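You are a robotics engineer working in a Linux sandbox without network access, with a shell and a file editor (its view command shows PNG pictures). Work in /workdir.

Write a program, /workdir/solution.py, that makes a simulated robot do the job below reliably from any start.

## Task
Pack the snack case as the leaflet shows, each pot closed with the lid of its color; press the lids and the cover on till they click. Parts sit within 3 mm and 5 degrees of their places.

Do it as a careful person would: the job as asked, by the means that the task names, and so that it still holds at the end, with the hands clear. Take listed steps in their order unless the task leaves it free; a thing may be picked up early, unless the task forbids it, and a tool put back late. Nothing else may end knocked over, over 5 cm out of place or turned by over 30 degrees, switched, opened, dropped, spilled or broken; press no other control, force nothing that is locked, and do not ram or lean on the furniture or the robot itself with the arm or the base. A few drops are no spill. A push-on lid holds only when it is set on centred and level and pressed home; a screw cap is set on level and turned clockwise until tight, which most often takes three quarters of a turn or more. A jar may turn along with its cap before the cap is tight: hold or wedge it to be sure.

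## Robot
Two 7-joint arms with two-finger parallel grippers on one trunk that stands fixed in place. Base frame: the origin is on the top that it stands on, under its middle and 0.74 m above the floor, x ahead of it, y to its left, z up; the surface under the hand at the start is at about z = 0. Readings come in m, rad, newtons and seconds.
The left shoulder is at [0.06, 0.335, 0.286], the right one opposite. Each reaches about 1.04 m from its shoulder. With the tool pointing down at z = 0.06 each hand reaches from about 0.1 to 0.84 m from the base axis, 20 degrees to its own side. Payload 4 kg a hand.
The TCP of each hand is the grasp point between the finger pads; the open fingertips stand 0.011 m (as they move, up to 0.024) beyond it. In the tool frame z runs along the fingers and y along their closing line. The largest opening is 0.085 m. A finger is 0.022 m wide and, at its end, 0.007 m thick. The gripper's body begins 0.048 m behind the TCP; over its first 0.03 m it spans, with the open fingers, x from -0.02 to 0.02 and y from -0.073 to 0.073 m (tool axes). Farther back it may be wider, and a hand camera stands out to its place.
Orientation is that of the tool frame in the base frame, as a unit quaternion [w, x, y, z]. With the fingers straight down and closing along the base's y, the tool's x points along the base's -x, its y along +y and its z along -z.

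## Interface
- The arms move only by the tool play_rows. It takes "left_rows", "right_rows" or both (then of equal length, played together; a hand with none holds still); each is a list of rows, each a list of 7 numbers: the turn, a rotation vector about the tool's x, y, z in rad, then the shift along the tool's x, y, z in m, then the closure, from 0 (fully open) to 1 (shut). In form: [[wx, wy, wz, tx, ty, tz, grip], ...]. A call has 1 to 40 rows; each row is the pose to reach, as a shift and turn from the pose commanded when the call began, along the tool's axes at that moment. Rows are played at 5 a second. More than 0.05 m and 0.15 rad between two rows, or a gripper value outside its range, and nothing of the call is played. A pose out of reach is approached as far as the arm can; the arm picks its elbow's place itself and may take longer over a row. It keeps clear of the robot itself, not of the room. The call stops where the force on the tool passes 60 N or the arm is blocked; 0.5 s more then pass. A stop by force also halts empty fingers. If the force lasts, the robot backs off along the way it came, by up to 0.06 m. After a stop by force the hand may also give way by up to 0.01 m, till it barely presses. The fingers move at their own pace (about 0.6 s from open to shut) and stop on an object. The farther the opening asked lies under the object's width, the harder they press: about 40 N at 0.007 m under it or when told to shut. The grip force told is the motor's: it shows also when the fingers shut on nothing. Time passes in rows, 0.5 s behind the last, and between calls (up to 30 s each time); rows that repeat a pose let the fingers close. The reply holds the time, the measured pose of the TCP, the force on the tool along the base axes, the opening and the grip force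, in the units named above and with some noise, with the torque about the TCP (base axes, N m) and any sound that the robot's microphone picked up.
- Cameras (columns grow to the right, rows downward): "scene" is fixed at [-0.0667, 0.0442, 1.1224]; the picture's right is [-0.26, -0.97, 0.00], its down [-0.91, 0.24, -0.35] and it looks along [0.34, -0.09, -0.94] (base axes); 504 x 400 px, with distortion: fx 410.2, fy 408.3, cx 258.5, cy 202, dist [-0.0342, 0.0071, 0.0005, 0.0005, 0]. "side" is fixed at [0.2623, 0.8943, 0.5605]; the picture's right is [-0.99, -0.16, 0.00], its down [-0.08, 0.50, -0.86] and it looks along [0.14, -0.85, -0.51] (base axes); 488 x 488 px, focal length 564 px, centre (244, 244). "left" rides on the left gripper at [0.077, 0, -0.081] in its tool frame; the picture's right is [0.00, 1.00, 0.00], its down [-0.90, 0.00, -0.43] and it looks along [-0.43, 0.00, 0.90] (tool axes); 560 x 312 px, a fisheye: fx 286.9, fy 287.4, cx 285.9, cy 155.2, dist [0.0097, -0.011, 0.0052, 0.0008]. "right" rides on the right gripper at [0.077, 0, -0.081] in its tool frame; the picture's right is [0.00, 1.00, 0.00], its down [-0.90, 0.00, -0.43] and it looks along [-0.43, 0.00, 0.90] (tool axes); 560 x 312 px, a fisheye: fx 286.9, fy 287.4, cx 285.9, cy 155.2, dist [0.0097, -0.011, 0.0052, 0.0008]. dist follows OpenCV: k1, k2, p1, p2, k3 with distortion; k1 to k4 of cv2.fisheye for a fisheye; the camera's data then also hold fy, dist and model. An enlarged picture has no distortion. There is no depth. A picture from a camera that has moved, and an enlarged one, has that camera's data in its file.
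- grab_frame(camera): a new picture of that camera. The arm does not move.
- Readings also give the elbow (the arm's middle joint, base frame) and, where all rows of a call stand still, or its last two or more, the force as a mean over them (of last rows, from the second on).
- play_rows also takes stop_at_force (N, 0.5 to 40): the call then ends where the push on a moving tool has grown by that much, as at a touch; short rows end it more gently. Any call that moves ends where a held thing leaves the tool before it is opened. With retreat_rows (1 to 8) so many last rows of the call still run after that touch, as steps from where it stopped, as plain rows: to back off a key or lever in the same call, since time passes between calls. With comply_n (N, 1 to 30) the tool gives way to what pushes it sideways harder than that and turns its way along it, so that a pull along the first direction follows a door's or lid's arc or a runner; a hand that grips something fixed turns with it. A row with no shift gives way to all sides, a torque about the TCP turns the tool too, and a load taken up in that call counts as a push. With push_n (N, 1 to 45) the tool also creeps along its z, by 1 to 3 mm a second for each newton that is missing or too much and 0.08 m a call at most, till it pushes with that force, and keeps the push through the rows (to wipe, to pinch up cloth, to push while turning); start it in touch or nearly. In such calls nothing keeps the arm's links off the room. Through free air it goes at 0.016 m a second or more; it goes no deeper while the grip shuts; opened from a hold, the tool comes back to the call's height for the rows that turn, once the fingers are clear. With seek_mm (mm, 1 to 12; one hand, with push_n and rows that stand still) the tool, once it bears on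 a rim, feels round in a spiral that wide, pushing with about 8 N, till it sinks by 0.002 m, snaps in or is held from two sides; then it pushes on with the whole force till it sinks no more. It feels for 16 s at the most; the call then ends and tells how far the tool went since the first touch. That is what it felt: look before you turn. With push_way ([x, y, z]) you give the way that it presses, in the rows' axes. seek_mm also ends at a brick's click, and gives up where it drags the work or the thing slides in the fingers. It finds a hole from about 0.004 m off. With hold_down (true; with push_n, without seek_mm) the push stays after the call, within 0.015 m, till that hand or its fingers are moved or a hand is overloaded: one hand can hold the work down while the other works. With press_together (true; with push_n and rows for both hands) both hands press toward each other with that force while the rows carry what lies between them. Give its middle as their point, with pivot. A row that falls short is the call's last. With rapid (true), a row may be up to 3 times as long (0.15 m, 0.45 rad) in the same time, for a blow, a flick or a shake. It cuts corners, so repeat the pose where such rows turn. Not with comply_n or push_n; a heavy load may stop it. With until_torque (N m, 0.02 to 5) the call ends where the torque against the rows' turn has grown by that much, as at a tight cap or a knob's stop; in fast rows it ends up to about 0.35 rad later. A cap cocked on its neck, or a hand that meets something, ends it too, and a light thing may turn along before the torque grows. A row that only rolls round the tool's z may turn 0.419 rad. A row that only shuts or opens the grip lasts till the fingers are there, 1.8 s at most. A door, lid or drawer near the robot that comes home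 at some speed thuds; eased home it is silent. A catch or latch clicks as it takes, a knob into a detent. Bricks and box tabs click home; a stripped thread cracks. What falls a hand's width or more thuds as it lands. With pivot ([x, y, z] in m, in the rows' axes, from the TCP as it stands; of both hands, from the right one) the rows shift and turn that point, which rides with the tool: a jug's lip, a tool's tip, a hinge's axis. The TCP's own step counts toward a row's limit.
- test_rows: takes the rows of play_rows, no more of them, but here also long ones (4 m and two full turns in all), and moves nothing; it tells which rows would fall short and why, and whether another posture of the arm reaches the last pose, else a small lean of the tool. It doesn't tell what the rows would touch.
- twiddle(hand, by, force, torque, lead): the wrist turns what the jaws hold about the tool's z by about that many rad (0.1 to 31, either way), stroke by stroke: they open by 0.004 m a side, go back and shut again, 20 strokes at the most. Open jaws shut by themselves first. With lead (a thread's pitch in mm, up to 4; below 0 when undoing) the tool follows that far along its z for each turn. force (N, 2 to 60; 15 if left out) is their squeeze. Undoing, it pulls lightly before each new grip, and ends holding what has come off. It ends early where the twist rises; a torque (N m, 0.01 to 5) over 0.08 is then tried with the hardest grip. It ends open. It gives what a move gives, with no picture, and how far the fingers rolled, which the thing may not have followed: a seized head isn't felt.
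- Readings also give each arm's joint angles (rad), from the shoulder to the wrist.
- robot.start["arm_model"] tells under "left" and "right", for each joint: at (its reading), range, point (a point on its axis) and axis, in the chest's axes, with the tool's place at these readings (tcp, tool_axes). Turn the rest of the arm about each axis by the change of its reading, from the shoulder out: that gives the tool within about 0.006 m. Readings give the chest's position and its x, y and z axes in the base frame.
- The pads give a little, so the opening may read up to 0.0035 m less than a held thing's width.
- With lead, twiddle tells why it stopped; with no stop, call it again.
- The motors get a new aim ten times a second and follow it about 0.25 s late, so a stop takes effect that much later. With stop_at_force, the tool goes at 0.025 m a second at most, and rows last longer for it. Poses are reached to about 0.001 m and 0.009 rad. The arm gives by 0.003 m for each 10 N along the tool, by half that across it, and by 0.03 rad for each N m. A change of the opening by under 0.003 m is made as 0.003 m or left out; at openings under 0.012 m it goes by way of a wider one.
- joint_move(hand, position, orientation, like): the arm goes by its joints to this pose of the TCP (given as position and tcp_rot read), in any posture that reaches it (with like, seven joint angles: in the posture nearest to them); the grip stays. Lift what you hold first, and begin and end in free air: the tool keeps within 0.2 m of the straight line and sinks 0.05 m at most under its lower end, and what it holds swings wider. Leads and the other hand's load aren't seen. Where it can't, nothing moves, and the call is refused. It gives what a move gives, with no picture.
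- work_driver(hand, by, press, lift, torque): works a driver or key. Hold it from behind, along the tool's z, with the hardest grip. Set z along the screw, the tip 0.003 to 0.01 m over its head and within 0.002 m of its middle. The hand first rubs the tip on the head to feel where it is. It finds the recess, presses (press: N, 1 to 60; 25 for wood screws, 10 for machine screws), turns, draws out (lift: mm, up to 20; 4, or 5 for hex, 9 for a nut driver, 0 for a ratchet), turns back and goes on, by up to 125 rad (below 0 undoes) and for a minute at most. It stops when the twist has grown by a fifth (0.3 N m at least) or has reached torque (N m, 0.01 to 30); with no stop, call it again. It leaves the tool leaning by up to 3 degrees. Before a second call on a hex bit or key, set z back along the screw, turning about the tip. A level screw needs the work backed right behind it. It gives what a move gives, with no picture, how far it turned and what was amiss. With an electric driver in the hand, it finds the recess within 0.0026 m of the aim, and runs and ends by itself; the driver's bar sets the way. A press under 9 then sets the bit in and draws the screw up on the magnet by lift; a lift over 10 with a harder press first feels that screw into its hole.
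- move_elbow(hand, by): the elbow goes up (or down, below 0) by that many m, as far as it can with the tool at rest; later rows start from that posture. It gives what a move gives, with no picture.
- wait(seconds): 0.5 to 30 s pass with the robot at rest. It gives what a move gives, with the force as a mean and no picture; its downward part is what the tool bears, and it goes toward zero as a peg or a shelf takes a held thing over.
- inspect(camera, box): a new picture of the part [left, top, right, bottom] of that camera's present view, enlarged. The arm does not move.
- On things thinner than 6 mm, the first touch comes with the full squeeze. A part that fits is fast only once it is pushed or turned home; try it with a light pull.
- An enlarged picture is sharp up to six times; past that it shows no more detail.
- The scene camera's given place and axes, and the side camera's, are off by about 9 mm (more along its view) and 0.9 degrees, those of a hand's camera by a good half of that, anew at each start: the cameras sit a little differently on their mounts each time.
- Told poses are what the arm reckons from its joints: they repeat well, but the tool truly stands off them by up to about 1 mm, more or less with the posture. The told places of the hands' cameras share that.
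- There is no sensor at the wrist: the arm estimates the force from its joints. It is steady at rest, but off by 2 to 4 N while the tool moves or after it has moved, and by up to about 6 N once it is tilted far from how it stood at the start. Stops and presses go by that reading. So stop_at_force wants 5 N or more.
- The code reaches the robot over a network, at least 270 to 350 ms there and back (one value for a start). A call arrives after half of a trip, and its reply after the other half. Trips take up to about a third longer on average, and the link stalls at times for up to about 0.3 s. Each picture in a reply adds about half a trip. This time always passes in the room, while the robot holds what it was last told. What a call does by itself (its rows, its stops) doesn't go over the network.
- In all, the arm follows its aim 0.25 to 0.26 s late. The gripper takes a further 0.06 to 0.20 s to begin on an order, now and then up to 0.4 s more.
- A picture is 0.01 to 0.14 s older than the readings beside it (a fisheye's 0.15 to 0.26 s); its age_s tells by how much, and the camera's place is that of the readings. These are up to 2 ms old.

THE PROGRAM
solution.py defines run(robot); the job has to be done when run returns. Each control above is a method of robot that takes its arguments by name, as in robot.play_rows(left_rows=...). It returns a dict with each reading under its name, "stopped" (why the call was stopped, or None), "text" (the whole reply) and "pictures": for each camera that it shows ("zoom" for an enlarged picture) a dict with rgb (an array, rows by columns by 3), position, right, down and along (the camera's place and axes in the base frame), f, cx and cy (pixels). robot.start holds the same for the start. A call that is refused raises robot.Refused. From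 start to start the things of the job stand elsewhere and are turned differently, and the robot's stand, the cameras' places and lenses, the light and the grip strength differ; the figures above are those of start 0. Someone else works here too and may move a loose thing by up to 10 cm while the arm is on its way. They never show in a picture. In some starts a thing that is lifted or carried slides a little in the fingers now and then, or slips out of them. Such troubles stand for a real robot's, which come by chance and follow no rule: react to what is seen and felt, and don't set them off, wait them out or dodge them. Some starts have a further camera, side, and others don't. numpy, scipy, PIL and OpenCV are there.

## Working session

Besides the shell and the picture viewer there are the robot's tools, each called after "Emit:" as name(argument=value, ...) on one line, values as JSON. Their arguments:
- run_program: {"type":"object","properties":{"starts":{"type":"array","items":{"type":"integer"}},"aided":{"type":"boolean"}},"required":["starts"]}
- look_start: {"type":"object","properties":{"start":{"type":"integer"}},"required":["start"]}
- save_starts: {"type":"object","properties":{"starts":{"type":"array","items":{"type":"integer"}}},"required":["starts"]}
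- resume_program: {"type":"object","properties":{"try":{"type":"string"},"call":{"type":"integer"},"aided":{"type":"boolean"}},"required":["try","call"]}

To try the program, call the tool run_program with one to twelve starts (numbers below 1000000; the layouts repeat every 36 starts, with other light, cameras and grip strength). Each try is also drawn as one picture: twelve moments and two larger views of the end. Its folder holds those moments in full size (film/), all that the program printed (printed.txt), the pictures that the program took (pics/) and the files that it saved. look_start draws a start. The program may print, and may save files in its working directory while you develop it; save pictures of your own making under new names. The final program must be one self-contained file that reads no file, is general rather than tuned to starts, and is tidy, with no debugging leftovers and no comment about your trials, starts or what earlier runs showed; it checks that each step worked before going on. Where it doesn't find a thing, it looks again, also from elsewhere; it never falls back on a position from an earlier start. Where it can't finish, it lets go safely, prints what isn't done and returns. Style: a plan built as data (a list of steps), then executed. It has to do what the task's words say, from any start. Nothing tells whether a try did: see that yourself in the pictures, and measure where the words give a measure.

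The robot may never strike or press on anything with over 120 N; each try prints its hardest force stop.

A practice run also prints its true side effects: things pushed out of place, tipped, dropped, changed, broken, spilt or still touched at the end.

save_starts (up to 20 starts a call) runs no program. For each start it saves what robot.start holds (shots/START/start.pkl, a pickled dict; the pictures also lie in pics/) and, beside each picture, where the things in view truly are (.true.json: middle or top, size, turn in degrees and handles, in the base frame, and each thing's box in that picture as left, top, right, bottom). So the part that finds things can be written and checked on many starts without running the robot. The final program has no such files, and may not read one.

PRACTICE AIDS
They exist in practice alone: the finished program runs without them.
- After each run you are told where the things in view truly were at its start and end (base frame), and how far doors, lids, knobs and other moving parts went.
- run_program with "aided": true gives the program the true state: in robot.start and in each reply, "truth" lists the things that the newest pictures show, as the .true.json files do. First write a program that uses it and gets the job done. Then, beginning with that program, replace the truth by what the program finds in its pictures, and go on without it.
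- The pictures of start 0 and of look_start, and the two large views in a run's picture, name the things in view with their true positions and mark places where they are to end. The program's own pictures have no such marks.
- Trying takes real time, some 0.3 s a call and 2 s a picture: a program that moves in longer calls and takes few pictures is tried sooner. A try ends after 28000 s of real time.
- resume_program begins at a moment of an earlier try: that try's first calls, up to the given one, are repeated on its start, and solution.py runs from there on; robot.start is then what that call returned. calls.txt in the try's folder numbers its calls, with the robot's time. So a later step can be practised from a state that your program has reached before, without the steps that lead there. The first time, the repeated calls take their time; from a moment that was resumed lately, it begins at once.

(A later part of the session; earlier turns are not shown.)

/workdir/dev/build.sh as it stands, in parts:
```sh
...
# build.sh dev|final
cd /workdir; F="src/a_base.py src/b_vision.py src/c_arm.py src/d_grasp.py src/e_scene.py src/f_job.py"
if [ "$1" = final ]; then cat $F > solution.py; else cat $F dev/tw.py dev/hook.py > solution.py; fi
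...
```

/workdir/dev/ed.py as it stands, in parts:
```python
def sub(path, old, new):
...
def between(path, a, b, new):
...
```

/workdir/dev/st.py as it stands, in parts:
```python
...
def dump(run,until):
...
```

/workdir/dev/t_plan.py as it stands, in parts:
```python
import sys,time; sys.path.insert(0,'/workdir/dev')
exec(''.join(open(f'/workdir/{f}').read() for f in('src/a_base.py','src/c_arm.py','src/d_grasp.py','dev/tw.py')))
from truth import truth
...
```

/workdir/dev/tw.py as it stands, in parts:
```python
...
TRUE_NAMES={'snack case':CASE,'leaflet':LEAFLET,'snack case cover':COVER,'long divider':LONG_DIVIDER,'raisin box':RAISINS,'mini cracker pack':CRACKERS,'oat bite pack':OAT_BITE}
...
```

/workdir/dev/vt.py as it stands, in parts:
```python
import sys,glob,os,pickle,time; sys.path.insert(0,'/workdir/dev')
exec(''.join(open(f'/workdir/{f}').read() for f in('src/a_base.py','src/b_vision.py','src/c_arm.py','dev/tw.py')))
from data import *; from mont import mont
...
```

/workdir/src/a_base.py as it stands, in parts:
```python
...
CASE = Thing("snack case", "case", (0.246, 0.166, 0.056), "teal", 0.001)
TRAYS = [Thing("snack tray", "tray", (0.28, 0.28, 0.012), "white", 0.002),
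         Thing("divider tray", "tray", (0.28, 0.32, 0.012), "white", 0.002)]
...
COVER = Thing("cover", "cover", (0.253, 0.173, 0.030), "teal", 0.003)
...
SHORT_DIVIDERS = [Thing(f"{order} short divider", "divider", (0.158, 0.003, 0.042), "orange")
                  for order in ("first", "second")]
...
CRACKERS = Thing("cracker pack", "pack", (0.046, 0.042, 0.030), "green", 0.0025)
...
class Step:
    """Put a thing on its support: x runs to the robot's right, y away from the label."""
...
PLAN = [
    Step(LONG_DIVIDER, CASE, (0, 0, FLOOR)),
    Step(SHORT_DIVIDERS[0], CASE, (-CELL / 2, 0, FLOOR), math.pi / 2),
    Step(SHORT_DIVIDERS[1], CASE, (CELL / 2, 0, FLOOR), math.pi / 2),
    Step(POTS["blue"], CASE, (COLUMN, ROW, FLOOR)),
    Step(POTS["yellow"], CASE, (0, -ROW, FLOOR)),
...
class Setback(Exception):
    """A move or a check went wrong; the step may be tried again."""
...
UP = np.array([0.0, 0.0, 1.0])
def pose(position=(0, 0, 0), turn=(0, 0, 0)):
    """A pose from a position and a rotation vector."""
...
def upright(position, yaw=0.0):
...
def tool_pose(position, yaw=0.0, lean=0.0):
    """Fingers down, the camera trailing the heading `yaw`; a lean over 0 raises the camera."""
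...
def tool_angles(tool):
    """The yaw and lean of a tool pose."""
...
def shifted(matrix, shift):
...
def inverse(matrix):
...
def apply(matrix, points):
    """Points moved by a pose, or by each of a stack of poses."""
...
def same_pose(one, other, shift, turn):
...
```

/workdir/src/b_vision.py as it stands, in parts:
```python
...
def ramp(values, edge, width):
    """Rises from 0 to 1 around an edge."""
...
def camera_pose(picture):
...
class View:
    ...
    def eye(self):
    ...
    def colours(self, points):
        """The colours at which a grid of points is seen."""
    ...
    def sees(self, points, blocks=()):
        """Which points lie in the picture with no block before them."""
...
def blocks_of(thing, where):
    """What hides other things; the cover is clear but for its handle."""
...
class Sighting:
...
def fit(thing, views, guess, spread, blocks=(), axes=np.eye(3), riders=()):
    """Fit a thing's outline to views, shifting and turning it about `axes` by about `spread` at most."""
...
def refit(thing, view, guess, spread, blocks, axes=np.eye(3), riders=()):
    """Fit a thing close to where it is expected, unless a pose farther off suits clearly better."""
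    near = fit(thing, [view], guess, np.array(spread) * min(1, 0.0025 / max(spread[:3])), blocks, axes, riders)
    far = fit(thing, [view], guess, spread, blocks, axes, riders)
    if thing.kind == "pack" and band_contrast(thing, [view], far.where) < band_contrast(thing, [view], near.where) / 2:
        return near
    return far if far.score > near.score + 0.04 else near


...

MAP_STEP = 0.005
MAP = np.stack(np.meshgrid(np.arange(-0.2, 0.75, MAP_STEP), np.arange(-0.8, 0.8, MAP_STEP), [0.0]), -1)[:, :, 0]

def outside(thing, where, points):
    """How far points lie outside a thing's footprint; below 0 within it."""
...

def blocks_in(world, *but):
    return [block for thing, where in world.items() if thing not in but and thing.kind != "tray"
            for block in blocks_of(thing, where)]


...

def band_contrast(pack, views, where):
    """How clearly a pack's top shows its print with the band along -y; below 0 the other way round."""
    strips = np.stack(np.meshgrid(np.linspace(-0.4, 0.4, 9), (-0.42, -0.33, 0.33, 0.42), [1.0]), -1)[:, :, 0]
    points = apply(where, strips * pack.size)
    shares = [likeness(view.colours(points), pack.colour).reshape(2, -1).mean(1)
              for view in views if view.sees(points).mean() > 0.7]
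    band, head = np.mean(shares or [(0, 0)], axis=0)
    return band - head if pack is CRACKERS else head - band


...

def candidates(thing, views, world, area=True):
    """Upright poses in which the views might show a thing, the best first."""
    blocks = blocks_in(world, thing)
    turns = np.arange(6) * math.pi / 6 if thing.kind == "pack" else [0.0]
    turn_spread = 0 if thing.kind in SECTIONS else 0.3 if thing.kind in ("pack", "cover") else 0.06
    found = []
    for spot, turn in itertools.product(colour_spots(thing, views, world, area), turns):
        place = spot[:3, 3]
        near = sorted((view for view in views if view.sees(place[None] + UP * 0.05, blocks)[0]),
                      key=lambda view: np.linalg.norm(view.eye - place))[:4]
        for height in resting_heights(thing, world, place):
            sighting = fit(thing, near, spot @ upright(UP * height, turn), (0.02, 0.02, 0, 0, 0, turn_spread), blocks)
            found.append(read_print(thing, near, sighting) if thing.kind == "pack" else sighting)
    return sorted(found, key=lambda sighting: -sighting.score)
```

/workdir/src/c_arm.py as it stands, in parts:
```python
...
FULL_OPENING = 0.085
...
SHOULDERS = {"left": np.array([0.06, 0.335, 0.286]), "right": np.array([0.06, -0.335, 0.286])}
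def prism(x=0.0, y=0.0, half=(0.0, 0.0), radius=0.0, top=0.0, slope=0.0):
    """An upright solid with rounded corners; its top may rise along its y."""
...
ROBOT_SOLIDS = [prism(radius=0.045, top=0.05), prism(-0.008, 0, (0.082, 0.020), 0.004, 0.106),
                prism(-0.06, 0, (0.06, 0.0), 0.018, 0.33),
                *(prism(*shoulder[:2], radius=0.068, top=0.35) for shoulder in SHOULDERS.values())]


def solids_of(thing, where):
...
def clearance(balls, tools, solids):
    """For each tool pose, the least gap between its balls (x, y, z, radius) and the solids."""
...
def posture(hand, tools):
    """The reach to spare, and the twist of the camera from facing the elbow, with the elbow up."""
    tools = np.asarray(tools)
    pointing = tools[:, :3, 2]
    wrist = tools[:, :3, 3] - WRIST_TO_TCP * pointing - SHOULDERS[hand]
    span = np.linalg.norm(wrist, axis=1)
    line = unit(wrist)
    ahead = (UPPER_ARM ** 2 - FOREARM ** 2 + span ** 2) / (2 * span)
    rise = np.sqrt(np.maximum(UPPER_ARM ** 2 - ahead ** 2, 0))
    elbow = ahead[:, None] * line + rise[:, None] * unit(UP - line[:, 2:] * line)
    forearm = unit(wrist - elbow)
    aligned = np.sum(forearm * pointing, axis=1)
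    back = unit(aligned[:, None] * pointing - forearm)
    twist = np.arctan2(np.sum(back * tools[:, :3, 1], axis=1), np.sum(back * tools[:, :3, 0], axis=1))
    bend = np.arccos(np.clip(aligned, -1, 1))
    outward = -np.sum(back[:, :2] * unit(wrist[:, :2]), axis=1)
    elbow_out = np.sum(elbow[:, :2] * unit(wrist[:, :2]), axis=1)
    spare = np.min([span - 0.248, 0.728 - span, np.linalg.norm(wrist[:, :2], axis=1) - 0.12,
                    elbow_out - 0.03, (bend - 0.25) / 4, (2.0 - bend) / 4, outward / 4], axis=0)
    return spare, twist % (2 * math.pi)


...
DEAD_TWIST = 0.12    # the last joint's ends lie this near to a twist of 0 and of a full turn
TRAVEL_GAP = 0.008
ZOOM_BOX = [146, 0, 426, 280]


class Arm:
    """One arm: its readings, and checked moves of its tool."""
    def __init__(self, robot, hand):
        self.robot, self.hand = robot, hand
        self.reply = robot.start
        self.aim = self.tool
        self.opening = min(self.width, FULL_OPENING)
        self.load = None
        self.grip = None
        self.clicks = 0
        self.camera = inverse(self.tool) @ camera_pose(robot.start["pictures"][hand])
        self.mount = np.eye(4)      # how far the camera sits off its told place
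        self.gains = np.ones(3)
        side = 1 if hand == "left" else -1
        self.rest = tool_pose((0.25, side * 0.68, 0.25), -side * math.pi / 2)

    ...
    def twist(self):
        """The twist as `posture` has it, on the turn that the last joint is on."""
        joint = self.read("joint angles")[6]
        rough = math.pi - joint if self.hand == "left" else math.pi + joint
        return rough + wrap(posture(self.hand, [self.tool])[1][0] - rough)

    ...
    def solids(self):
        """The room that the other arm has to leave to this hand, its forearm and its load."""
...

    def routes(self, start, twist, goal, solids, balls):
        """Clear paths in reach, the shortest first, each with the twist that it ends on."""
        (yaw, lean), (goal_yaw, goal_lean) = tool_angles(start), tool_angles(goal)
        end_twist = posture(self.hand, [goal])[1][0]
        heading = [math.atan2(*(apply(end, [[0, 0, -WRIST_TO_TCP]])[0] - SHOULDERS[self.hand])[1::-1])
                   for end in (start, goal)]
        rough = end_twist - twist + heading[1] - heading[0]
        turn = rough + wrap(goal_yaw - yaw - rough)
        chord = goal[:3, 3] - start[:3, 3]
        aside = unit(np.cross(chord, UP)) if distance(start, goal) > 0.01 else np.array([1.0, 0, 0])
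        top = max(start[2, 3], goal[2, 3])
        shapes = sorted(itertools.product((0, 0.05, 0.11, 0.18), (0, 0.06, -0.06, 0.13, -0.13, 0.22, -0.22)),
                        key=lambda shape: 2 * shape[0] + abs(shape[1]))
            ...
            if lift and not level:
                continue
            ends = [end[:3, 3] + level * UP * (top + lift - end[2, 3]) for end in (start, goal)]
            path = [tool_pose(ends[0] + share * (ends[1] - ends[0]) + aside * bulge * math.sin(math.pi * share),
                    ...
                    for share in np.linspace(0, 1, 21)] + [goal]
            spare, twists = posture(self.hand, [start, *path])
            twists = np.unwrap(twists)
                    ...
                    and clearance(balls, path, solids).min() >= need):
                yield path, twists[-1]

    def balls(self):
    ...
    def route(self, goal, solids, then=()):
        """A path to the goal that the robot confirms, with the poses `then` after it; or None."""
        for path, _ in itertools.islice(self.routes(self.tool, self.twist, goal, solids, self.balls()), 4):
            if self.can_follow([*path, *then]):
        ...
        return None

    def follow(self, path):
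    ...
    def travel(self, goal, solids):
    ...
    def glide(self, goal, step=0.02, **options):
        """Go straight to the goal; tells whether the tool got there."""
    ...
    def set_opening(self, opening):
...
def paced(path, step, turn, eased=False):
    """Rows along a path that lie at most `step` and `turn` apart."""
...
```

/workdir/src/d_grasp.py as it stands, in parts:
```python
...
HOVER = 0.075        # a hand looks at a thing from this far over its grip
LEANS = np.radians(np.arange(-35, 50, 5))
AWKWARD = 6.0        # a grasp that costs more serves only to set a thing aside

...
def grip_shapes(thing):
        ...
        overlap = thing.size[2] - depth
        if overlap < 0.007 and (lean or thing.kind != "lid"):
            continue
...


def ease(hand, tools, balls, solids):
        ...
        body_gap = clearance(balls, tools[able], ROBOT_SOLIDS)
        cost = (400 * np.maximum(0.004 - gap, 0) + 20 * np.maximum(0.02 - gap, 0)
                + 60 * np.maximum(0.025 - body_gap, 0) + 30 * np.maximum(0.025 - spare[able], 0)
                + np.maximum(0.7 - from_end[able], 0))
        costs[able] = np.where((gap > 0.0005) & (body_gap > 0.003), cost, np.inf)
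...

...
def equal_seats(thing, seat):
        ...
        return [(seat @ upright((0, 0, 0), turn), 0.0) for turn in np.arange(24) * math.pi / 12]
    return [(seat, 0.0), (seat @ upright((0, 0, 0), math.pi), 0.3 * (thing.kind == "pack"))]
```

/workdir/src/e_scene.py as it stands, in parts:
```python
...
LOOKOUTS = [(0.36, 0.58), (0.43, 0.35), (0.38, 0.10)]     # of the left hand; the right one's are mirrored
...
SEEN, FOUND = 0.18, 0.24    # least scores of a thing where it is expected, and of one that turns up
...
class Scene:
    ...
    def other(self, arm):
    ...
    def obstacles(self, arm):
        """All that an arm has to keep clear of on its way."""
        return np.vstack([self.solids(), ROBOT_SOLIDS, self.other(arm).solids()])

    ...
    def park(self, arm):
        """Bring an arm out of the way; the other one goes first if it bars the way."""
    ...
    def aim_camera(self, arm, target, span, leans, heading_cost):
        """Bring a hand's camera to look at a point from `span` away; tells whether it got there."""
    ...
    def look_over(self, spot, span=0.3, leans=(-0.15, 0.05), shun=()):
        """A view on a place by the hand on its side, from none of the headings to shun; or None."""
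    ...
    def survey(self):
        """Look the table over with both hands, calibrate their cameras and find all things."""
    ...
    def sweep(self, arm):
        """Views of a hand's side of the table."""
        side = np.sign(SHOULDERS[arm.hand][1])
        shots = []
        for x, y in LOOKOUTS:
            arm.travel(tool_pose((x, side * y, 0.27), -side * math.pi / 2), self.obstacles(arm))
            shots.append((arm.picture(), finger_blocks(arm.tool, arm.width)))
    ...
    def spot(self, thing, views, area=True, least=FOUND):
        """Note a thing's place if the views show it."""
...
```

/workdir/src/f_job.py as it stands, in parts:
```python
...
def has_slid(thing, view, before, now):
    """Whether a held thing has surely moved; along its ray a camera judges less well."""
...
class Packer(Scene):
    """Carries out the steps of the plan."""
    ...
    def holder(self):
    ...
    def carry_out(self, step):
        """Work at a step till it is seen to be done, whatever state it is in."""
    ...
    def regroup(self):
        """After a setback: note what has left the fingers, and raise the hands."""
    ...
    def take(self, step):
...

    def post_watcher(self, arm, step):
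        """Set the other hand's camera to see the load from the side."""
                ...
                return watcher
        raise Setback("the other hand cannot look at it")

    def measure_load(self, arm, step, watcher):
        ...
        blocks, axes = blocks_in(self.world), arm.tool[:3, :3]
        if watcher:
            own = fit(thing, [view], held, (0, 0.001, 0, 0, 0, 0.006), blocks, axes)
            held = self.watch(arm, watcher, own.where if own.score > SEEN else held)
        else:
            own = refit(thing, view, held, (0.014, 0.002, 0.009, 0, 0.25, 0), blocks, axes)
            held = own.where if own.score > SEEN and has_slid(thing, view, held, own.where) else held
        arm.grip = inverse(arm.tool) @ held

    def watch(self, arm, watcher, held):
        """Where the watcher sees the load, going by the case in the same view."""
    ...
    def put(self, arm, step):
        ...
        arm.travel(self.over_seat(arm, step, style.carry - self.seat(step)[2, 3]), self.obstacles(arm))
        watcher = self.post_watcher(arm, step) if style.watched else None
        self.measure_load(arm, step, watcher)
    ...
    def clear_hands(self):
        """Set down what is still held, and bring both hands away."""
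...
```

```bash
cd /workdir && grep -n -A32 '== oat' runs/025_start25/out.txt | cut -c1-140; grep -A14 '== blue pot' runs/025_start32/out.txt | cut -c1-140
```

```text
121:[296] 522s == oat bite pack
122-  [301] approach right [-3.08  0.  ] [ 0. -0. 37.] 
123-  [302] measure !!e(57.5,-847.1,-5.0,-21.3) tilt 0/0 pa21/67 pa24/62
124-  [304] measure !!e(59.1,-847.8,-5.0,-21.2) tilt 0/0 pa18/81 pa18/81
125-oat bite pack: the oat bite pack is not where it was
126-[307] 544s !! regroup pa18/81 pa18/81
127-  [309] aim_camera True right [ 0.33 -0.58  0.21] [ 0.52 -0.15] 
128-  [312] aim_camera True right [ 0.39 -0.5   0.21] [-1.84 -0.15] 
129-  [313] spot oat bite pack [ 0.325 -0.009  0.006] pa61/21 pa61/28
130-oat bite pack: no hand can take it
131-[313] 558s !! regroup 
132-oat bite pack: no hand can take it
133-[313] 558s !! regroup 
134-oat bite pack: no hand can take it
135-[313] 558s !! regroup 
136-oat bite pack: no hand can take it
137-[313] 558s !! regroup 
138-oat bite pack: no hand can take it
139-[313] 558s !! regroup 
140-oat bite pack: no hand can take it
141-[313] 558s !! regroup 
142-oat bite pack: no hand can take it
143-[313] 558s !! regroup 
144-Stopped: the oat bite pack would not go into its place.
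145-[313] 558s == end
146-[313] 558s !! regroup 
147-Not done: the oat bite pack is not in its place.
148-Not done: the cracker pack is not in its place.
149-Not done: the raisin box is not in its place.
150-Not done: the cover is not in its place.
[120] 232s == blue pot
  [126] approach right [0.78 0.08] [-1. -1. 35.] 
blue pot: the blue pot is not where it was
[127] 254s !! regroup po15/96 po15/96
  [133] aim_camera True left [0.15 0.02 0.21] [ 2.88 -0.16] 
  [136] aim_camera True left [ 0.11 -0.02  0.21] [ 1.84 -0.15] 
  [137] spot blue pot [0.096 0.033 0.   ] po35/206 po15/221
  [143] approach right [0.79 0.09] [-1. -1. 35.] 
blue pot: the blue pot is not where it was
[144] 295s !! regroup po16/96 po16/96
  [150] aim_camera True left [0.15 0.02 0.22] [ 2.87 -0.15] 
  [153] aim_camera True left [ 0.11 -0.02  0.22] [ 1.83 -0.14] 
  [154] spot blue pot False po17/223 po17/223
  [156] aim_camera True left [0.15 0.03 0.21] [-3.14 -0.15] 
  [157] spot blue pot [0.095 0.032 0.   ] po32/309 po13/332
```

```bash
cd /workdir/dev && cp -r ../src /tmp/src_025 && cat > e.py <<'EOF'
from ed import *
# room and robot
sub('src/c_arm.py','''                *(prism(*shoulder[:2], radius=0.068, top=0.35) for shoulder in SHOULDERS.values())]
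''','''                *(prism(*shoulder[:2], radius=0.068, top=0.35) for shoulder in SHOULDERS.values())]
SIDE_WALL = prism(0, -1.2, (2.0, 0.5), top=2.0)
''')
sub('src/c_arm.py','''self.rest = tool_pose((0.25, side * 0.68, 0.25), -side * math.pi / 2)''','''self.rest = tool_pose((0.25, 0.68 if hand == "left" else -0.57, 0.25), -side * math.pi / 2)''')
sub('src/c_arm.py','''        side = 1 if hand == "left" else -1
        self.rest = tool_pose((0.25, 0.68 if hand == "left" else -0.57, 0.25), -side * math.pi / 2)''','''        self.side = np.sign(SHOULDERS[hand][1])
        self.rest = tool_pose(RESTS[hand], -self.side * math.pi / 2)''')
sub('src/c_arm.py','''TRAVEL_GAP = 0.008
''','''TRAVEL_GAP = 0.008
RESTS = {"left": (0.25, 0.68, 0.25), "right": (0.27, -0.57, 0.25)}
''')
sub('src/c_arm.py','''        rough = math.pi - joint if self.hand == "left" else math.pi + joint
''','''        rough = math.pi - self.side * joint
''')
sub('src/c_arm.py','''    spare = np.min([span - 0.248, 0.728 - span, np.linalg.norm(wrist[:, :2], axis=1) - 0.12,
''','''    x, y, _ = (wrist + SHOULDERS[hand]).T
    off_the_post = np.maximum(x - 0.08, y * np.sign(SHOULDERS[hand][1]))
    spare = np.min([span - 0.248, 0.728 - span, np.linalg.norm(wrist[:, :2], axis=1) - 0.12, off_the_post,
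''')
between('src/c_arm.py','''        chord = goal[:3, 3] - start[:3, 3]
''','''        top = max(start''','''        shares = np.linspace(0, 1, 21)
        shoulder = SHOULDERS[self.hand] * (1, 1, 0)
        spokes = [complex(*(end[:2, 3] - shoulder[:2])) for end in (start, goal)]
        arc = np.interp(shares, (0, 1), np.abs(spokes)) * np.exp(1j * np.interp(shares, (0, 1), np.angle(spokes)))
        aside = 1j * np.exp(1j * np.angle(spokes[1] - spokes[0])) * np.sin(math.pi * shares)
''')
between('src/c_arm.py','''            ends = [end[:3, 3] + level''','''            spare, twists =''','''            track = arc + bulge * aside
            heights = np.interp(shares, (0, 1), [top + lift if level else end[2, 3] for end in (start, goal)])
            path = [tool_pose(shoulder + place, yaw + share * turn, lean + share * (goal_lean - lean))
                    for share, place in zip(shares, np.c_[track.real, track.imag, heights])] + [goal]
''')
sub('src/c_arm.py','''"""Clear paths in reach, the shortest first, each with the twist that it ends on."""''','''"""Clear paths in reach, swinging about the shoulder; the plainest first."""''')
sub('src/c_arm.py','''                yield path, twists[-1]''','''                yield path''')
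sub('src/c_arm.py','''for path, _ in itertools.islice(self.routes(self.tool, self.twist, goal, solids, self.balls()), 4):''','''for path in itertools.islice(self.routes(goal, solids), 4):''')
sub('src/c_arm.py','''    def routes(self, start, twist, goal, solids, balls):''','''    def routes(self, goal, solids):''')
sub('src/c_arm.py','''        (yaw, lean), (goal_yaw, goal_lean) = tool_angles(start)''','''        start, twist, balls = self.tool, self.twist, self.balls()
        (yaw, lean), (goal_yaw, goal_lean) = tool_angles(start)''')
sub('src/e_scene.py','''[self.solids(), ROBOT_SOLIDS, self.other(arm).solids()]''','''[self.solids(), ROBOT_SOLIDS, SIDE_WALL, self.other(arm).solids()]''')
sub('src/e_scene.py','''        side = np.sign(SHOULDERS[arm.hand][1])
        shots = []
        for x, y in LOOKOUTS:
            arm.travel(tool_pose((x, side * y, 0.27), -side * math.pi / 2), self.obstacles(arm))''','''        shots = []
        for x, y in LOOKOUTS:
            arm.travel(tool_pose((x, arm.side * y, 0.27), -arm.side * math.pi / 2), self.obstacles(arm))''')
# grips
sub('src/d_grasp.py','''if overlap < 0.007 and (lean or thing.kind != "lid"):''','''if overlap < 0.007 and (abs(lean) > 0.2 or thing.kind != "lid"):''')
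sub('src/d_grasp.py','''AWKWARD = 6.0''','''SIGHT_LINE = np.linspace((0.027, 0, -0.055, 0), (0.077, 0, -0.081 - HOVER, 0), 8)    # to the hovering camera
AWKWARD = 6.0''')
sub('src/d_grasp.py','''        cost = (400''','''        sight_gap = clearance(SIGHT_LINE, tools[able], ROBOT_SOLIDS[:3])
        cost = (400''')
sub('src/d_grasp.py','''                + np.maximum(0.7 - from_end[able], 0))''','''                + 100 * np.maximum(0.025 - sight_gap, 0) + np.maximum(0.7 - from_end[able], 0))''')
sub('src/d_grasp.py','''    return [(seat, 0.0), (seat @ upright((0, 0, 0), math.pi), 0.3 * (thing.kind == "pack"))]''','''    return [(seat, 0.0), (seat @ upright((0, 0, 0), math.pi), 0.0)][:1 if thing.kind == "pack" else 2]''')
sub('src/b_vision.py','''def blocks_in(world, *but):
    return [block for thing, where in world.items() if thing not in but and thing.kind != "tray"
            for block in blocks_of(thing, where)]''','''def blocks_in(world, *but):
    return POST_BLOCKS + [block for thing, where in world.items() if thing not in but and thing.kind != "tray"
                          for block in blocks_of(thing, where)]''')
sub('src/b_vision.py','''MAP_STEP = 0.005
''','''POST_BLOCKS = [(pose((-0.008, 0, 0.093)), np.array([0.086, 0.024, 0.013])),
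               (pose((0, 0, 0.025)), np.array([0.04, 0.04, 0.025]))]
MAP_STEP = 0.005
''')
# print
between('src/b_vision.py','''def band_contrast(pack''','''def candidates(''','''def print_match(pack, views, where):
    """How well the lightness of a pack's top follows its print, from -1 to 1: a band along -y, the name, a plain head."""
    rows = np.linspace(-0.44, 0.44, 23)
    pattern = np.interp(rows, (-0.29, -0.21, -0.12, 0.0, 0.12), (1.4, -0.6, 0.7, 0.7, -1.0))
    pattern = (pattern - pattern.mean()) / pattern.std() * (-1 if pack is CRACKERS else 1)
    points = apply(where, np.stack(np.meshgrid(np.linspace(-0.36, 0.36, 12), rows, [1.0]), -1)[:, :, 0] * pack.size)
    patches = [cv2.cvtColor(view.colours(points), cv2.COLOR_RGB2Lab)[..., 0]
               for view in views if view.sees(points).mean() > 0.7]
    return np.mean([np.mean(pattern * patch.mean(1)) / math.hypot(patch.std(), 3.0) for patch in patches] or [0])


def read_print(pack, views, sighting):
    """Turn a pack's pose to suit its print; without its print it scores nothing."""
    ways = [sighting.where @ upright((0, 0, 0), turn) for turn in (0, math.pi)]
    matches = [print_match(pack, views, where) for where in ways]
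    return Sighting(ways[np.argmax(matches)], sighting.score * ramp(max(matches), 0.4, 0.4), sighting.points)


''')
sub('src/b_vision.py','''band_contrast(thing, [view], far.where) < band_contrast(thing, [view], near.where) / 2:''','''print_match(thing, [view], far.where) < print_match(thing, [view], near.where) - 0.15:''')
# slides
between('src/f_job.py','''        if watcher:
            own = fit''','''        arm.grip = inverse(arm.tool) @ held''','''        if watcher:
            own = fit(thing, [view], held, (0, 0.001, 0, 0, 0, 0.006), blocks, axes)
            held = self.watch(arm, watcher, own.where if own.score > SEEN else held)
        else:
            own = refit(thing, view, held, (0.014, 0.002, 0.009, 0, 0.25, 0), blocks, axes)
            if own.score > SEEN and has_slid(thing, view, held, own.where):
                seen = self.watch(arm, self.post_watcher(arm), held)
                held = seen if not same_pose(seen, held, 0.0015, 0.06) else held
''')
between('src/f_job.py','''    def post_watcher(''','''        raise Setback("the other hand cannot''','''    def post_watcher(self, arm):
        """Set the other hand's camera to see the load along the line on which the fingers close."""
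        watcher, heading = self.other(arm), tool_angles(arm.tool)[0]
        for span in (0.32, 0.38):
            if self.aim_camera(watcher, (*arm.held[:2, 3], 0.065), span, (-0.2, -0.4),
                               lambda yaw: 3 * abs(math.cos(yaw - heading))):
                return watcher
''')
sub('src/f_job.py','self.post_watcher(arm, step) if','self.post_watcher(arm) if')
EOF
python3 e.py && OMP_NUM_THREADS=1 python3 t_plan.py | awk 'NF>2' | cut -c1-170
```

```text
Still running in the background as job /tmp/bash_jobs.1000/91cd9947937f (pid 8232).
```

```bash
cd /workdir/dev && cat mk2.sh; head -30 x1.py; cat /tmp/bash_jobs.1000/91cd9947937f/stdout /tmp/bash_jobs.1000/91cd9947937f/stderr; top -bn1 | head -12
```

```text
#!/bin/bash
cd /workdir; cat "$@" > solution.py; python3 -m py_compile solution.py
def run(robot):
    import pickle
    L,R=Arm(robot,'left'),Arm(robot,'right'); S=[prism(radius=2.0,top=0.08)]
    L.travel(L.rest,S); R.travel(R.rest,S); out=[]; rng=np.random.default_rng(0)
    for arm in (R,L):
        n=0
        while n<(420 if arm is R else 200):
            p=(rng.uniform(0.0,0.25),rng.uniform(0.08,0.5),rng.choice([0.025,0.1])); T=tool_pose(p,rng.uniform(-np.pi,np.pi),rng.choice([0,0,0.17,0.35,-0.35,0.52,-0.52]))
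            sp,tw=posture(arm.hand,[T]); own=robot_solids('left')[:3]+[prism(0.06,0.335,radius=0.048,top=0.35)]
            g=clearance(hand_balls(0.055),[T],own)[0]
            if sp[0]<0.003 or abs(tw[0]-np.pi)>2.9 or not 0.003<g<0.09: continue
            path=next(arm.routes(arm.tool,arm.twist,T,own,hand_balls(0.055)),None)
            if path is None: continue
            rows=paced([arm.tool,*path[0]],0.06,0.35); picks=np.unique(np.linspace(0,len(rows)-1,40).round().astype(int)); arm.opening=0.055
            try: t=robot.test_rows(**arm.rows([rows[i] for i in picks]))['text']
            except robot.Refused as e: continue
            out.append((arm.hand,T,[rows[i] for i in picks],t)); n+=1
    pickle.dump(out,open('probe.pkl','wb'))
top - 19:54:51 up 10:21,  0 users,  load average: 1.35, 0.99, 0.72
Tasks: 85 total, 2 running, 83 sleep, 0 d-sleep, 0 stopped, 0 zombie
%Cpu(s): 51.2 us,  0.0 sy,  0.0 ni, 48.8 id,  0.0 wa,  0.0 hi,  0.0 si,  0.0 st 
MiB Mem :   3984.7 total,   3438.7 free,    441.0 used,    339.2 buff/cache     
MiB Swap:      0.0 total,      0.0 free,      0.0 used.   3543.8 avail Mem 

  PID USER      PR  NI    VIRT    RES    SHR S  %CPU  %MEM     TIME+ COMMAND
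 8237 agent     20   0  418348 112564  45168 R  99.1   2.8   9:49.84 python3.13
    1 root      10 -10   66592  14280   9956 S   0.0   0.3   1:44.44 process_a+
    2 root      20   0       0      0      0 S   0.0   0.0   0:00.00 kthreadd
    3 root      20   0       0      0      0 S   0.0   0.0   0:00.00 pool_work+
    4 root       0 -20       0      0      0 I   0.0   0.0   0:00.00 kworker/R+
```

```bash
cd /workdir/dev && cat > x2.py <<'EOF'

import pickle,traceback,sys
def run(robot):
    sys.stdout=open('out.txt','w')
    P=Packer(robot); P.survey(); seed=int(abs(robot.start['left_position'][0])*1e4); rng=np.random.default_rng(seed); out=[]
    steps=list(PLAN)
    if seed%2:
        for st in steps[:3]: P.carry_out(st)
        steps=steps[3:]
    else: steps=steps[3:-1]+steps[:3]+steps[-1:]
    for st in steps:
        th=st.thing
        try:
            P.take(Step(th,CASE,(0,0,0.06)) if th.kind=='lid' else st); arm=P.holder(); P.park(P.other(arm))
            arm.glide(shifted(arm.tool,UP*0.04))
            for _ in range(30):
                case=P.world[CASE]; mode=rng.choice(['swing','swing','rim'])
                if mode=='rim' or rng.random()<0.2: pos=apply(case,[(rng.uniform(-.13,.13),rng.uniform(-.1,.1),0)])[0]
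                else: pos=np.array([rng.uniform(0.2,0.45),arm.side*rng.uniform(0.05,0.45),0])
                if mode=='rim' and rng.random()<0.5 and TRAYS[0] in P.world: pos=apply(P.world[TRAYS[0]]@upright((0,0,0),rng.integers(4)*np.pi/2),[(0.137+rng.uniform(-.012,.012),rng.uniform(-.1,.1),0)])[0]
                inside=outside(CASE,case,[pos])[0]<0.12
                goal=tool_pose(pos+UP*(0.13 if mode=='rim' else 0.17 if inside or th.kind=='divider' else 0.13),rng.uniform(-np.pi,np.pi))
                a=rng.uniform(0,2*np.pi); m=0 if mode=='rim' else rng.uniform(0.9,1.8)*(0.2 if th is COVER else 1)
                end=goal@pose(turn=(m*np.cos(a),m*np.sin(a),0))
                sol=np.vstack([P.obstacles(arm),prism(radius=2,top=0.005)])
                if clearance(arm.balls(),paced([goal,end,end],0.02,0.1) or [goal],sol).min()<0.004: continue
                path=arm.route(goal,sol,then=[end])
                if path: break
            else: end=goal=arm.tool; path=[goal]
            arm.follow(path); arm.glide(end); last=arm.held; arm.load=None; arm.set_opening(FULL_OPENING); robot.wait(seconds=1.5); arm.glide(goal); arm.glide(shifted(goal,UP*0.05))
            V=[]; H=[]; spot=last[:3,3]; o=None
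            for k in range(5):
                v=P.look_over(spot,span=0.3 if k==0 else 0.22,shun=H[1:])
                if v is None: continue
                T=robot.grab_frame(camera='scene')['truth'] if False else LAST[0]
                H.append(math.atan2(*(spot[:2]-v.eye[:2])[::-1])); V.append(dict(vars(v),rgb=np.uint8(v.rgb*255+0.5)))
                c=[q for q in T if TRUE_NAMES.get(q['name']) is th or (q['name']=='short divider' and th in SHORT_DIVIDERS)]
                if c:
                    o=max(c,key=lambda q:q['tilt']-50*np.linalg.norm(np.array(q['centre'])-last[:3,3])); spot=np.array(o['centre'])+(*rng.normal(0,0.01,2),0)
            print(th.name,mode,round(m,2),o,flush=True)
            out.append(dict(thing=th.name,views=V,truth=o,last=last,all=T,world={k.name:w for k,w in P.world.items()}))
            if o: P.world[th]=upright((*o['centre'][:2],max(0,o['centre'][2]-th.size[2]/2)),math.radians(o['yaw']))
        except Exception:
            print(th.name,traceback.format_exc()[-300:],flush=True)
            try:
                P.regroup(); P.missing={}
                if P.holder(): P.clear_hands()
            except Exception: break
        pickle.dump(out,open('drops.pkl','wb'))
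LAST=[None]
def _pic(self,zoom=False):
    r=self.robot.inspect(camera=self.hand,box=ZOOM_BOX) if zoom else self.robot.grab_frame(camera=self.hand)
    picture=r['pictures']['zoom' if zoom else self.hand]; LAST[0]=r.get('truth',[])
    told = camera_pose(picture) @ inverse(self.camera)
    return {**picture, "position": picture["position"] + (self.tool - told)[:3, 3]}
Arm.picture=_pic
EOF
./mk2.sh src/a_base.py src/b_vision.py src/c_arm.py src/d_grasp.py src/e_scene.py src/f_job.py dev/tw.py dev/x2.py; cat /tmp/bash_jobs.1000/91cd9947937f/stdout /tmp/bash_jobs.1000/91cd9947937f/stderr
```

```text
(no output)
```

```bash
cat /tmp/bash_jobs.1000/91cd9947937f/stdout /tmp/bash_jobs.1000/91cd9947937f/stderr
```

```text
 2 blue lid 3.7 g4  r    / 8 red lid 2.5 g4  r-0.1/ 2 cracker pack 2.7 g4  l    /16 18s
 3 yellow lid 4.2 g4  r+0.1/ 9 cracker pack 4.5 g4  r+0.1/17 15s
 4 oat bite pac 2.7 g4  l-0.2/15 22s
 5 red lid 2.6 g4  r-0.1/ 2 11s
 6 red lid 4.7 g4  l-0.4/ 4 cracker pack   NONE    12s
 7 raisin box 3.1 g4  l+0.2/15 25s
 8 cracker pack 4.0 g4  l+0.1/17 12s
 9 blue lid 2.7 g4  r-0.1/ 2 cracker pack 2.7 g4  r+0.1/14 17s
10 cracker pack 3.4 g4  l-0.1/14 18s
11 oat bite pac 3.8 g4  l-0.3/15 raisin box 3.2 g4 ASIDE r+0.3/ 6 19s
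14 oat bite pac 4.0 g4 ASIDE r+0.4/12 16s
15 red lid 3.4 g4  r+0.3/ 4 19s
17 blue pot 3.0 g4  r-0.3/14 yellow lid 5.4 g4  l-0.4/ 4 red lid 2.6 g4  l-0.2/ 3 9s
19 oat bite pac 4.2 g4  r+0.3/15 raisin box 4.0 g4  l-0.2/15 16s
20 cracker pack 2.7 g4  l    /16 15s
23 cracker pack 2.7 g4  l    /16 18s
24 blue lid 3.0 g4  r+0.3/ 4 cracker pack 2.7 g4  l+0.1/14 14s
25 cracker pack 3.3 g4 ASIDE l-0.4/ 7 17s
27 oat bite pac 2.8 g4  l    /13 raisin box 2.6 g4  l    /13 21s
28 oat bite pac 2.7 g4  r+0.2/15 cracker pack 2.9 g4  r    /13 18s
29 cracker pack 3.4 g4  l+0.2/18 26s
31 oat bite pac   NONE    16s
32 blue lid 3.3 g4  r-0.2/ 3 cracker pack 2.7 g4  l    /13 raisin box 3.2 g4  l    /13 19s
33 raisin box   NONE    18s
34 yellow lid 4.0 g4  l-0.3/ 4 raisin box 2.8 g4  r+0.1/14 12s
```

Emit:
run_program(starts=[0,4,7,10,11,12], aided=true)

```text
start 0: the program ran to its end; ended at 846 s after 421 calls; force stops 0; side effects: none; picture: runs/026_start0/film.png
truly, at the start (base frame, m): snack case middle [0.359, -0.089, 0.028], turned -87.0 degrees; long divider middle [0.296, -0.387, 0.03], turned -86.0 degrees; short divider middle [0.256, -0.389, 0.03], turned -86.0 degrees; short divider middle [0.216, -0.392, 0.03], turned -86.0 degrees; red dip pot middle [0.348, 0.2, 0.023], turned -90.0 degrees; yellow dip pot middle [0.265, 0.115, 0.023], turned -123.0 degrees; blue dip pot middle [0.421, 0.276, 0.023], turned -159.0 degrees; raisin box middle [0.159, 0.181, 0.011], turned -122.0 degrees; mini cracker pack middle [0.372, 0.428, 0.015], turned 18.0 degrees; oat bite pack middle [0.539, 0.4, 0.01], turned 108.0 degrees; red dip pot lid middle [0.28, 0.305, 0.011], turned 81.0 degrees; yellow dip pot lid middle [0.453, 0.2, 0.011], turned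 -13.0 degrees; blue dip pot lid middle [0.215, -0.169, 0.006], turned 79.0 degrees; snack case cover middle [0.404, -0.38, 0.02], turned -86.0 degrees; leaflet middle [0.635, -0.09, 0.133], turned -90.0 degrees; white tray middle [0.348, 0.2, 0.006], turned -90.0 degrees
truly, at the end (base frame, m): snack case middle [0.359, -0.089, 0.028], turned -87.0 degrees; long divider middle [0.359, -0.089, 0.027], turned -87.0 degrees; short divider middle [0.362, -0.129, 0.027], turned -177.0 degrees; short divider middle [0.357, -0.049, 0.027], turned 3.0 degrees; red dip pot middle [0.215, -0.113, 0.018], turned 107.0 degrees; yellow dip pot middle [0.067, 0.009, 0.02], turned -168.0 degrees; blue dip pot middle [0.309, -0.175, 0.024], turned -131.0 degrees; raisin box middle [0.414, -0.175, 0.017], turned -161.0 degrees; mini cracker pack middle [0.349, 0.023, 0.069], turned -9.0 degrees; oat bite pack middle [0.317, 0.091, 0.024], turned 167.0 degrees; red dip pot lid middle [0.341, 0.068, 0.019], turned 13.0 degrees; yellow dip pot lid middle [0.426, 0.068, 0.017], turned -9.0 degrees; blue dip pot lid middle [0.207, -0.186, 0.006], turned 84.0 degrees; snack case cover middle [0.255, -0.133, 0.06], turned -17.0 degrees; white tray middle [0.338, -0.386, 0.012], turned -86.0 degrees; white tray middle [0.348, 0.2, 0.006], turned -90.0 degrees

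start 4: the program ran to its end; ended at 818 s after 428 calls; force stops 0; side effects: none; picture: runs/026_start4/film.png
truly, at the start (base frame, m): snack case middle [0.377, -0.141, 0.028], turned -88.0 degrees; long divider middle [0.313, -0.427, 0.03], turned -92.0 degrees; short divider middle [0.273, -0.425, 0.03], turned -92.0 degrees; short divider middle [0.233, -0.424, 0.03], turned -92.0 degrees; red dip pot middle [0.345, 0.155, 0.023], turned -90.0 degrees; yellow dip pot middle [0.237, -0.065, 0.018], turned 43.0 degrees; blue dip pot middle [0.308, 0.063, 0.023], turned 80.0 degrees; raisin box middle [0.433, 0.07, 0.016], turned -85.0 degrees; mini cracker pack middle [0.513, 0.125, 0.015], turned 12.0 degrees; oat bite pack middle [0.285, 0.365, 0.01], turned -24.0 degrees; red dip pot lid middle [0.556, 0.227, 0.006], turned 86.0 degrees; yellow dip pot lid middle [0.237, 0.216, 0.011], turned -77.0 degrees; blue dip pot lid middle [0.13, 0.072, 0.006], turned -162.0 degrees; snack case cover middle [0.422, -0.43, 0.02], turned -92.0 degrees; leaflet middle [0.643, -0.178, 0.133], turned -88.0 degrees; white tray middle [0.345, 0.155, 0.006], turned -90.0 degrees
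truly, at the end (base frame, m): snack case middle [0.377, -0.141, 0.028], turned -88.0 degrees; long divider middle [0.377, -0.141, 0.027], turned -88.0 degrees; short divider middle [0.376, -0.101, 0.027], turned -178.0 degrees; short divider middle [0.379, -0.181, 0.027], turned -178.0 degrees; red dip pot middle [0.512, -0.096, 0.018], turned 174.0 degrees; yellow dip pot middle [0.187, -0.048, 0.018], turned 45.0 degrees; blue dip pot middle [0.28, 0.235, 0.025], turned 60.0 degrees; raisin box middle [0.329, -0.056, 0.017], turned 51.0 degrees; mini cracker pack middle [0.22, 0.056, 0.025], turned 123.0 degrees; oat bite pack middle [0.157, 0.121, 0.01], turned 31.0 degrees; red dip pot lid middle [0.331, -0.222, 0.012], turned 83.0 degrees; yellow dip pot lid middle [0.272, -0.444, 0.011], turned 12.0 degrees; blue dip pot lid middle [0.43, -0.231, 0.012], turned 103.0 degrees; snack case cover middle [0.191, -0.108, 0.047], turned 12.0 degrees; white tray middle [0.345, 0.155, 0.006], turned -90.0 degrees; white tray middle [0.358, -0.428, 0.012], turned -92.0 degrees

start 7: the program ran to its end; ended at 1045 s after 470 calls; force stops 0; side effects: none; picture: runs/026_start7/film.png
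truly, at the start (base frame, m): snack case middle [0.362, -0.08, 0.028], turned -89.0 degrees; long divider middle [0.297, -0.387, 0.03], turned -86.0 degrees; short divider middle [0.257, -0.39, 0.03], turned -86.0 degrees; short divider middle [0.217, -0.393, 0.03], turned -86.0 degrees; red dip pot middle [0.345, 0.205, 0.023], turned -90.0 degrees; yellow dip pot middle [0.433, 0.138, 0.023], turned -114.0 degrees; blue dip pot middle [0.368, 0.297, 0.023], turned -117.0 degrees; raisin box middle [0.489, 0.005, 0.011], turned -108.0 degrees; mini cracker pack middle [0.588, 0.165, 0.015], turned 94.0 degrees; oat bite pack middle [0.526, 0.395, 0.01], turned -162.0 degrees; red dip pot lid middle [0.049, 0.141, 0.006], turned -160.0 degrees; yellow dip pot lid middle [0.179, -0.066, 0.006], turned -74.0 degrees; blue dip pot lid middle [0.263, 0.197, 0.011], turned 131.0 degrees; snack case cover middle [0.405, -0.379, 0.02], turned -86.0 degrees; leaflet middle [0.637, -0.114, 0.133], turned -89.0 degrees; white tray middle [0.345, 0.205, 0.006], turned -90.0 degrees
truly, at the end (base frame, m): snack case middle [0.362, -0.08, 0.028], turned -89.0 degrees; long divider middle [0.192, 0.129, 0.012], turned -118.0 degrees; short divider middle [0.407, -0.072, 0.053], turned -11.0 degrees; short divider middle [0.352, 0.431, 0.002], turned 143.0 degrees; red dip pot middle [0.26, -0.174, 0.078], turned -121.0 degrees; yellow dip pot middle [0.376, -0.048, 0.026], turned 123.0 degrees; blue dip pot middle [0.369, 0.299, 0.023], turned -132.0 degrees; raisin box middle [0.471, 0.272, 0.021], turned 133.0 degrees; mini cracker pack middle [0.331, -0.029, 0.027], turned 39.0 degrees; oat bite pack middle [0.136, 0.373, 0.01], turned -144.0 degrees; red dip pot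 lid middle [0.417, -0.074, 0.012], turned 26.0 degrees; yellow dip pot lid middle [0.413, -0.124, 0.012], turned -101.0 degrees; blue dip pot lid middle [0.314, 0.014, 0.012], turned 133.0 degrees; snack case cover middle [0.329, -0.193, 0.067], turned -83.0 degrees; white tray middle [0.341, -0.384, 0.012], turned -86.0 degrees; leaflet middle [0.637, -0.114, 0.133], turned -89.0 degrees

start 10: the program crashed; ended at 239 s after 105 calls; force stops 0; side effects: none; picture: runs/026_start10/film.png
truly, at the start (base frame, m): snack case middle [0.361, -0.093, 0.028], turned -85.0 degrees; long divider middle [0.293, -0.385, 0.03], turned -89.0 degrees; short divider middle [0.253, -0.386, 0.03], turned -89.0 degrees; short divider middle [0.213, -0.387, 0.03], turned -89.0 degrees; red dip pot middle [0.345, 0.205, 0.023], turned -90.0 degrees; yellow dip pot middle [0.131, 0.145, 0.018], turned 129.0 degrees; blue dip pot middle [0.321, 0.282, 0.023], turned 162.0 degrees; raisin box middle [0.432, 0.287, 0.016], turned 176.0 degrees; mini cracker pack middle [0.295, 0.42, 0.015], turned -165.0 degrees; oat bite pack middle [0.201, -0.073, 0.01], turned 137.0 degrees; red dip pot lid middle [0.612, 0.288, 0.006], turned -25.0 degrees; yellow dip pot lid middle [0.137, 0.052, 0.006], turned 68.0 degrees; blue dip pot lid middle [0.234, 0.241, 0.011], turned 139.0 degrees; snack case cover middle [0.402, -0.383, 0.02], turned -89.0 degrees; leaflet middle [0.634, -0.056, 0.133], turned -92.0 degrees; white tray middle [0.345, 0.205, 0.006], turned -90.0 degrees
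truly, at the end (base frame, m): snack case middle [0.361, -0.093, 0.028], turned -85.0 degrees; long divider middle [0.293, -0.385, 0.03], turned -89.0 degrees; short divider middle [0.253, -0.386, 0.03], turned -89.0 degrees; short divider middle [0.213, -0.387, 0.03], turned -89.0 degrees; red dip pot middle [0.345, 0.205, 0.023], turned -90.0 degrees; yellow dip pot middle [0.131, 0.145, 0.018], turned 129.0 degrees; blue dip pot middle [0.321, 0.282, 0.023], turned 162.0 degrees; raisin box middle [0.432, 0.287, 0.016], turned 176.0 degrees; mini cracker pack middle [0.295, 0.42, 0.015], turned -165.0 degrees; oat bite pack middle [0.201, -0.073, 0.01], turned 137.0 degrees; red dip pot lid middle [0.612, 0.288, 0.006], turned -25.0 degrees; yellow dip pot lid middle [0.137, 0.052, 0.006], turned 68.0 degrees; blue dip pot lid middle [0.234, 0.241, 0.011], turned 139.0 degrees; snack case cover middle [0.402, -0.383, 0.02], turned -89.0 degrees; white tray middle [0.338, -0.384, 0.012], turned -89.0 degrees
Traceback (most recent call last):
  File "solution.py", line 1661, in run
    P=Packer(robot); P.survey(); seed=int(abs(robot.start['left_position'][0])*1e4); rng=np.random.default_rng(seed); out=[]
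                     ~~~~~~~~^^
  File "solution.py", line 1149, in survey
    self.search(thing, SEARCH_SPOTS, views)
    ~~~~~~~~~~~^^^^^^^^^^^^^^^^^^^^^^^^^^^^
  File "solution.py", line 1210, in search
    raise Setback(f"the {thing.name} is nowhere to be seen")
<run_path>.Setback: the oat bite pack is nowhere to be seen

start 11: the program ran to its end; ended at 800 s after 393 calls; force stops 0; side effects: none; picture: runs/026_start11/film.png
truly, at the start (base frame, m): snack case middle [0.331, -0.046, 0.028], turned -100.0 degrees; long divider middle [0.315, -0.358, 0.03], turned -89.0 degrees; short divider middle [0.275, -0.358, 0.03], turned -89.0 degrees; short divider middle [0.235, -0.359, 0.03], turned -89.0 degrees; red dip pot middle [0.345, 0.255, 0.023], turned -90.0 degrees; yellow dip pot middle [0.162, -0.112, 0.018], turned 142.0 degrees; blue dip pot middle [0.251, 0.255, 0.023], turned 92.0 degrees; raisin box middle [0.145, 0.244, 0.011], turned 57.0 degrees; mini cracker pack middle [0.305, 0.169, 0.02], turned 14.0 degrees; oat bite pack middle [0.247, 0.458, 0.01], turned -46.0 degrees; red dip pot lid middle [0.178, 0.016, 0.006], turned -96.0 degrees; yellow dip pot lid middle [0.578, 0.326, 0.006], turned -25.0 degrees; blue dip pot lid middle [0.264, 0.351, 0.011], turned -67.0 degrees; snack case cover middle [0.424, -0.355, 0.02], turned -89.0 degrees; leaflet middle [0.636, -0.024, 0.133], turned -90.0 degrees; white tray middle [0.345, 0.255, 0.006], turned -90.0 degrees
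truly, at the end (base frame, m): snack case middle [0.33, -0.046, 0.028], turned -101.0 degrees; long divider middle [0.33, -0.046, 0.027], turned -101.0 degrees; short divider middle [0.338, -0.006, 0.027], turned -11.0 degrees; short divider middle [0.322, -0.086, 0.027], turned -11.0 degrees; red dip pot middle [0.276, -0.019, 0.024], turned -82.0 degrees; yellow dip pot middle [0.144, -0.105, 0.018], turned 120.0 degrees; blue dip pot middle [0.193, -0.135, 0.018], turned 11.0 degrees; raisin box middle [0.145, 0.244, 0.011], turned 57.0 degrees; mini cracker pack middle [0.468, -0.183, 0.021], turned 51.0 degrees; oat bite pack middle [0.562, 0.357, 0.015], turned 36.0 degrees; red dip pot lid middle [0.262, -0.486, 0.016], turned 76.0 degrees; yellow dip pot lid middle [0.454, -0.021, 0.013], turned 71.0 degrees; blue dip pot lid middle [0.48, 0.003, 0.006], turned -12.0 degrees; snack case cover middle [0.401, -0.4, 0.035], turned -169.0 degrees; white tray middle [0.359, -0.357, 0.012], turned -89.0 degrees; leaflet middle [0.619, -0.301, 0.133], turned -86.0 degrees

start 12: the program ran to its end; ended at 829 s after 394 calls; force stops 0; side effects: none; picture: runs/026_start12/film.png
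truly, at the start (base frame, m): snack case middle [0.373, -0.086, 0.028], turned -93.0 degrees; long divider middle [0.298, -0.387, 0.03], turned -88.0 degrees; short divider middle [0.258, -0.389, 0.03], turned -88.0 degrees; short divider middle [0.219, -0.39, 0.03], turned -88.0 degrees; red dip pot middle [0.349, 0.199, 0.023], turned -89.0 degrees; yellow dip pot middle [0.221, -0.12, 0.018], turned -36.0 degrees; blue dip pot middle [0.351, 0.403, 0.018], turned -92.0 degrees; raisin box middle [0.284, 0.1, 0.016], turned 72.0 degrees; mini cracker pack middle [0.386, 0.114, 0.02], turned 17.0 degrees; oat bite pack middle [0.376, 0.284, 0.015], turned -5.0 degrees; red dip pot lid middle [0.436, 0.198, 0.011], turned 0.0 degrees; yellow dip pot lid middle [0.455, 0.278, 0.011], turned -90.0 degrees; blue dip pot lid middle [0.138, -0.018, 0.006], turned 68.0 degrees; snack case cover middle [0.407, -0.384, 0.02], turned -88.0 degrees; white tray middle [0.349, 0.199, 0.006], turned -89.0 degrees; leaflet middle [0.635, -0.104, 0.133], turned -92.0 degrees
truly, at the end (base frame, m): snack case middle [0.374, -0.086, 0.028], turned -93.0 degrees; long divider middle [0.55, -0.374, 0.009], turned 125.0 degrees; short divider middle [0.503, 0.139, 0.012], turned 0.0 degrees; short divider middle [0.341, 0.386, 0.009], turned 85.0 degrees; red dip pot middle [0.575, 0.64, 0.02], turned 62.0 degrees; yellow dip pot middle [0.359, 0.244, 0.025], turned -39.0 degrees; blue dip pot middle [0.41, 0.074, 0.028], turned -1.0 degrees; raisin box middle [0.41, -0.012, 0.024], turned 9.0 degrees; mini cracker pack middle [0.384, 0.115, 0.02], turned 15.0 degrees; oat bite pack middle [0.375, 0.284, 0.015], turned -5.0 degrees; red dip pot lid middle [0.453, 0.205, 0.011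], turned 1.0 degrees; yellow dip pot lid middle [0.292, 0.202, 0.011], turned -9.0 degrees; blue dip pot lid middle [0.213, -0.018, 0.006], turned -170.0 degrees; snack case cover middle [0.411, 0.011, 0.066], turned -37.0 degrees; white tray middle [0.349, 0.199, 0.006], turned -89.0 degrees; leaflet middle [0.639, -0.101, 0.133], turned -91.0 degrees
```

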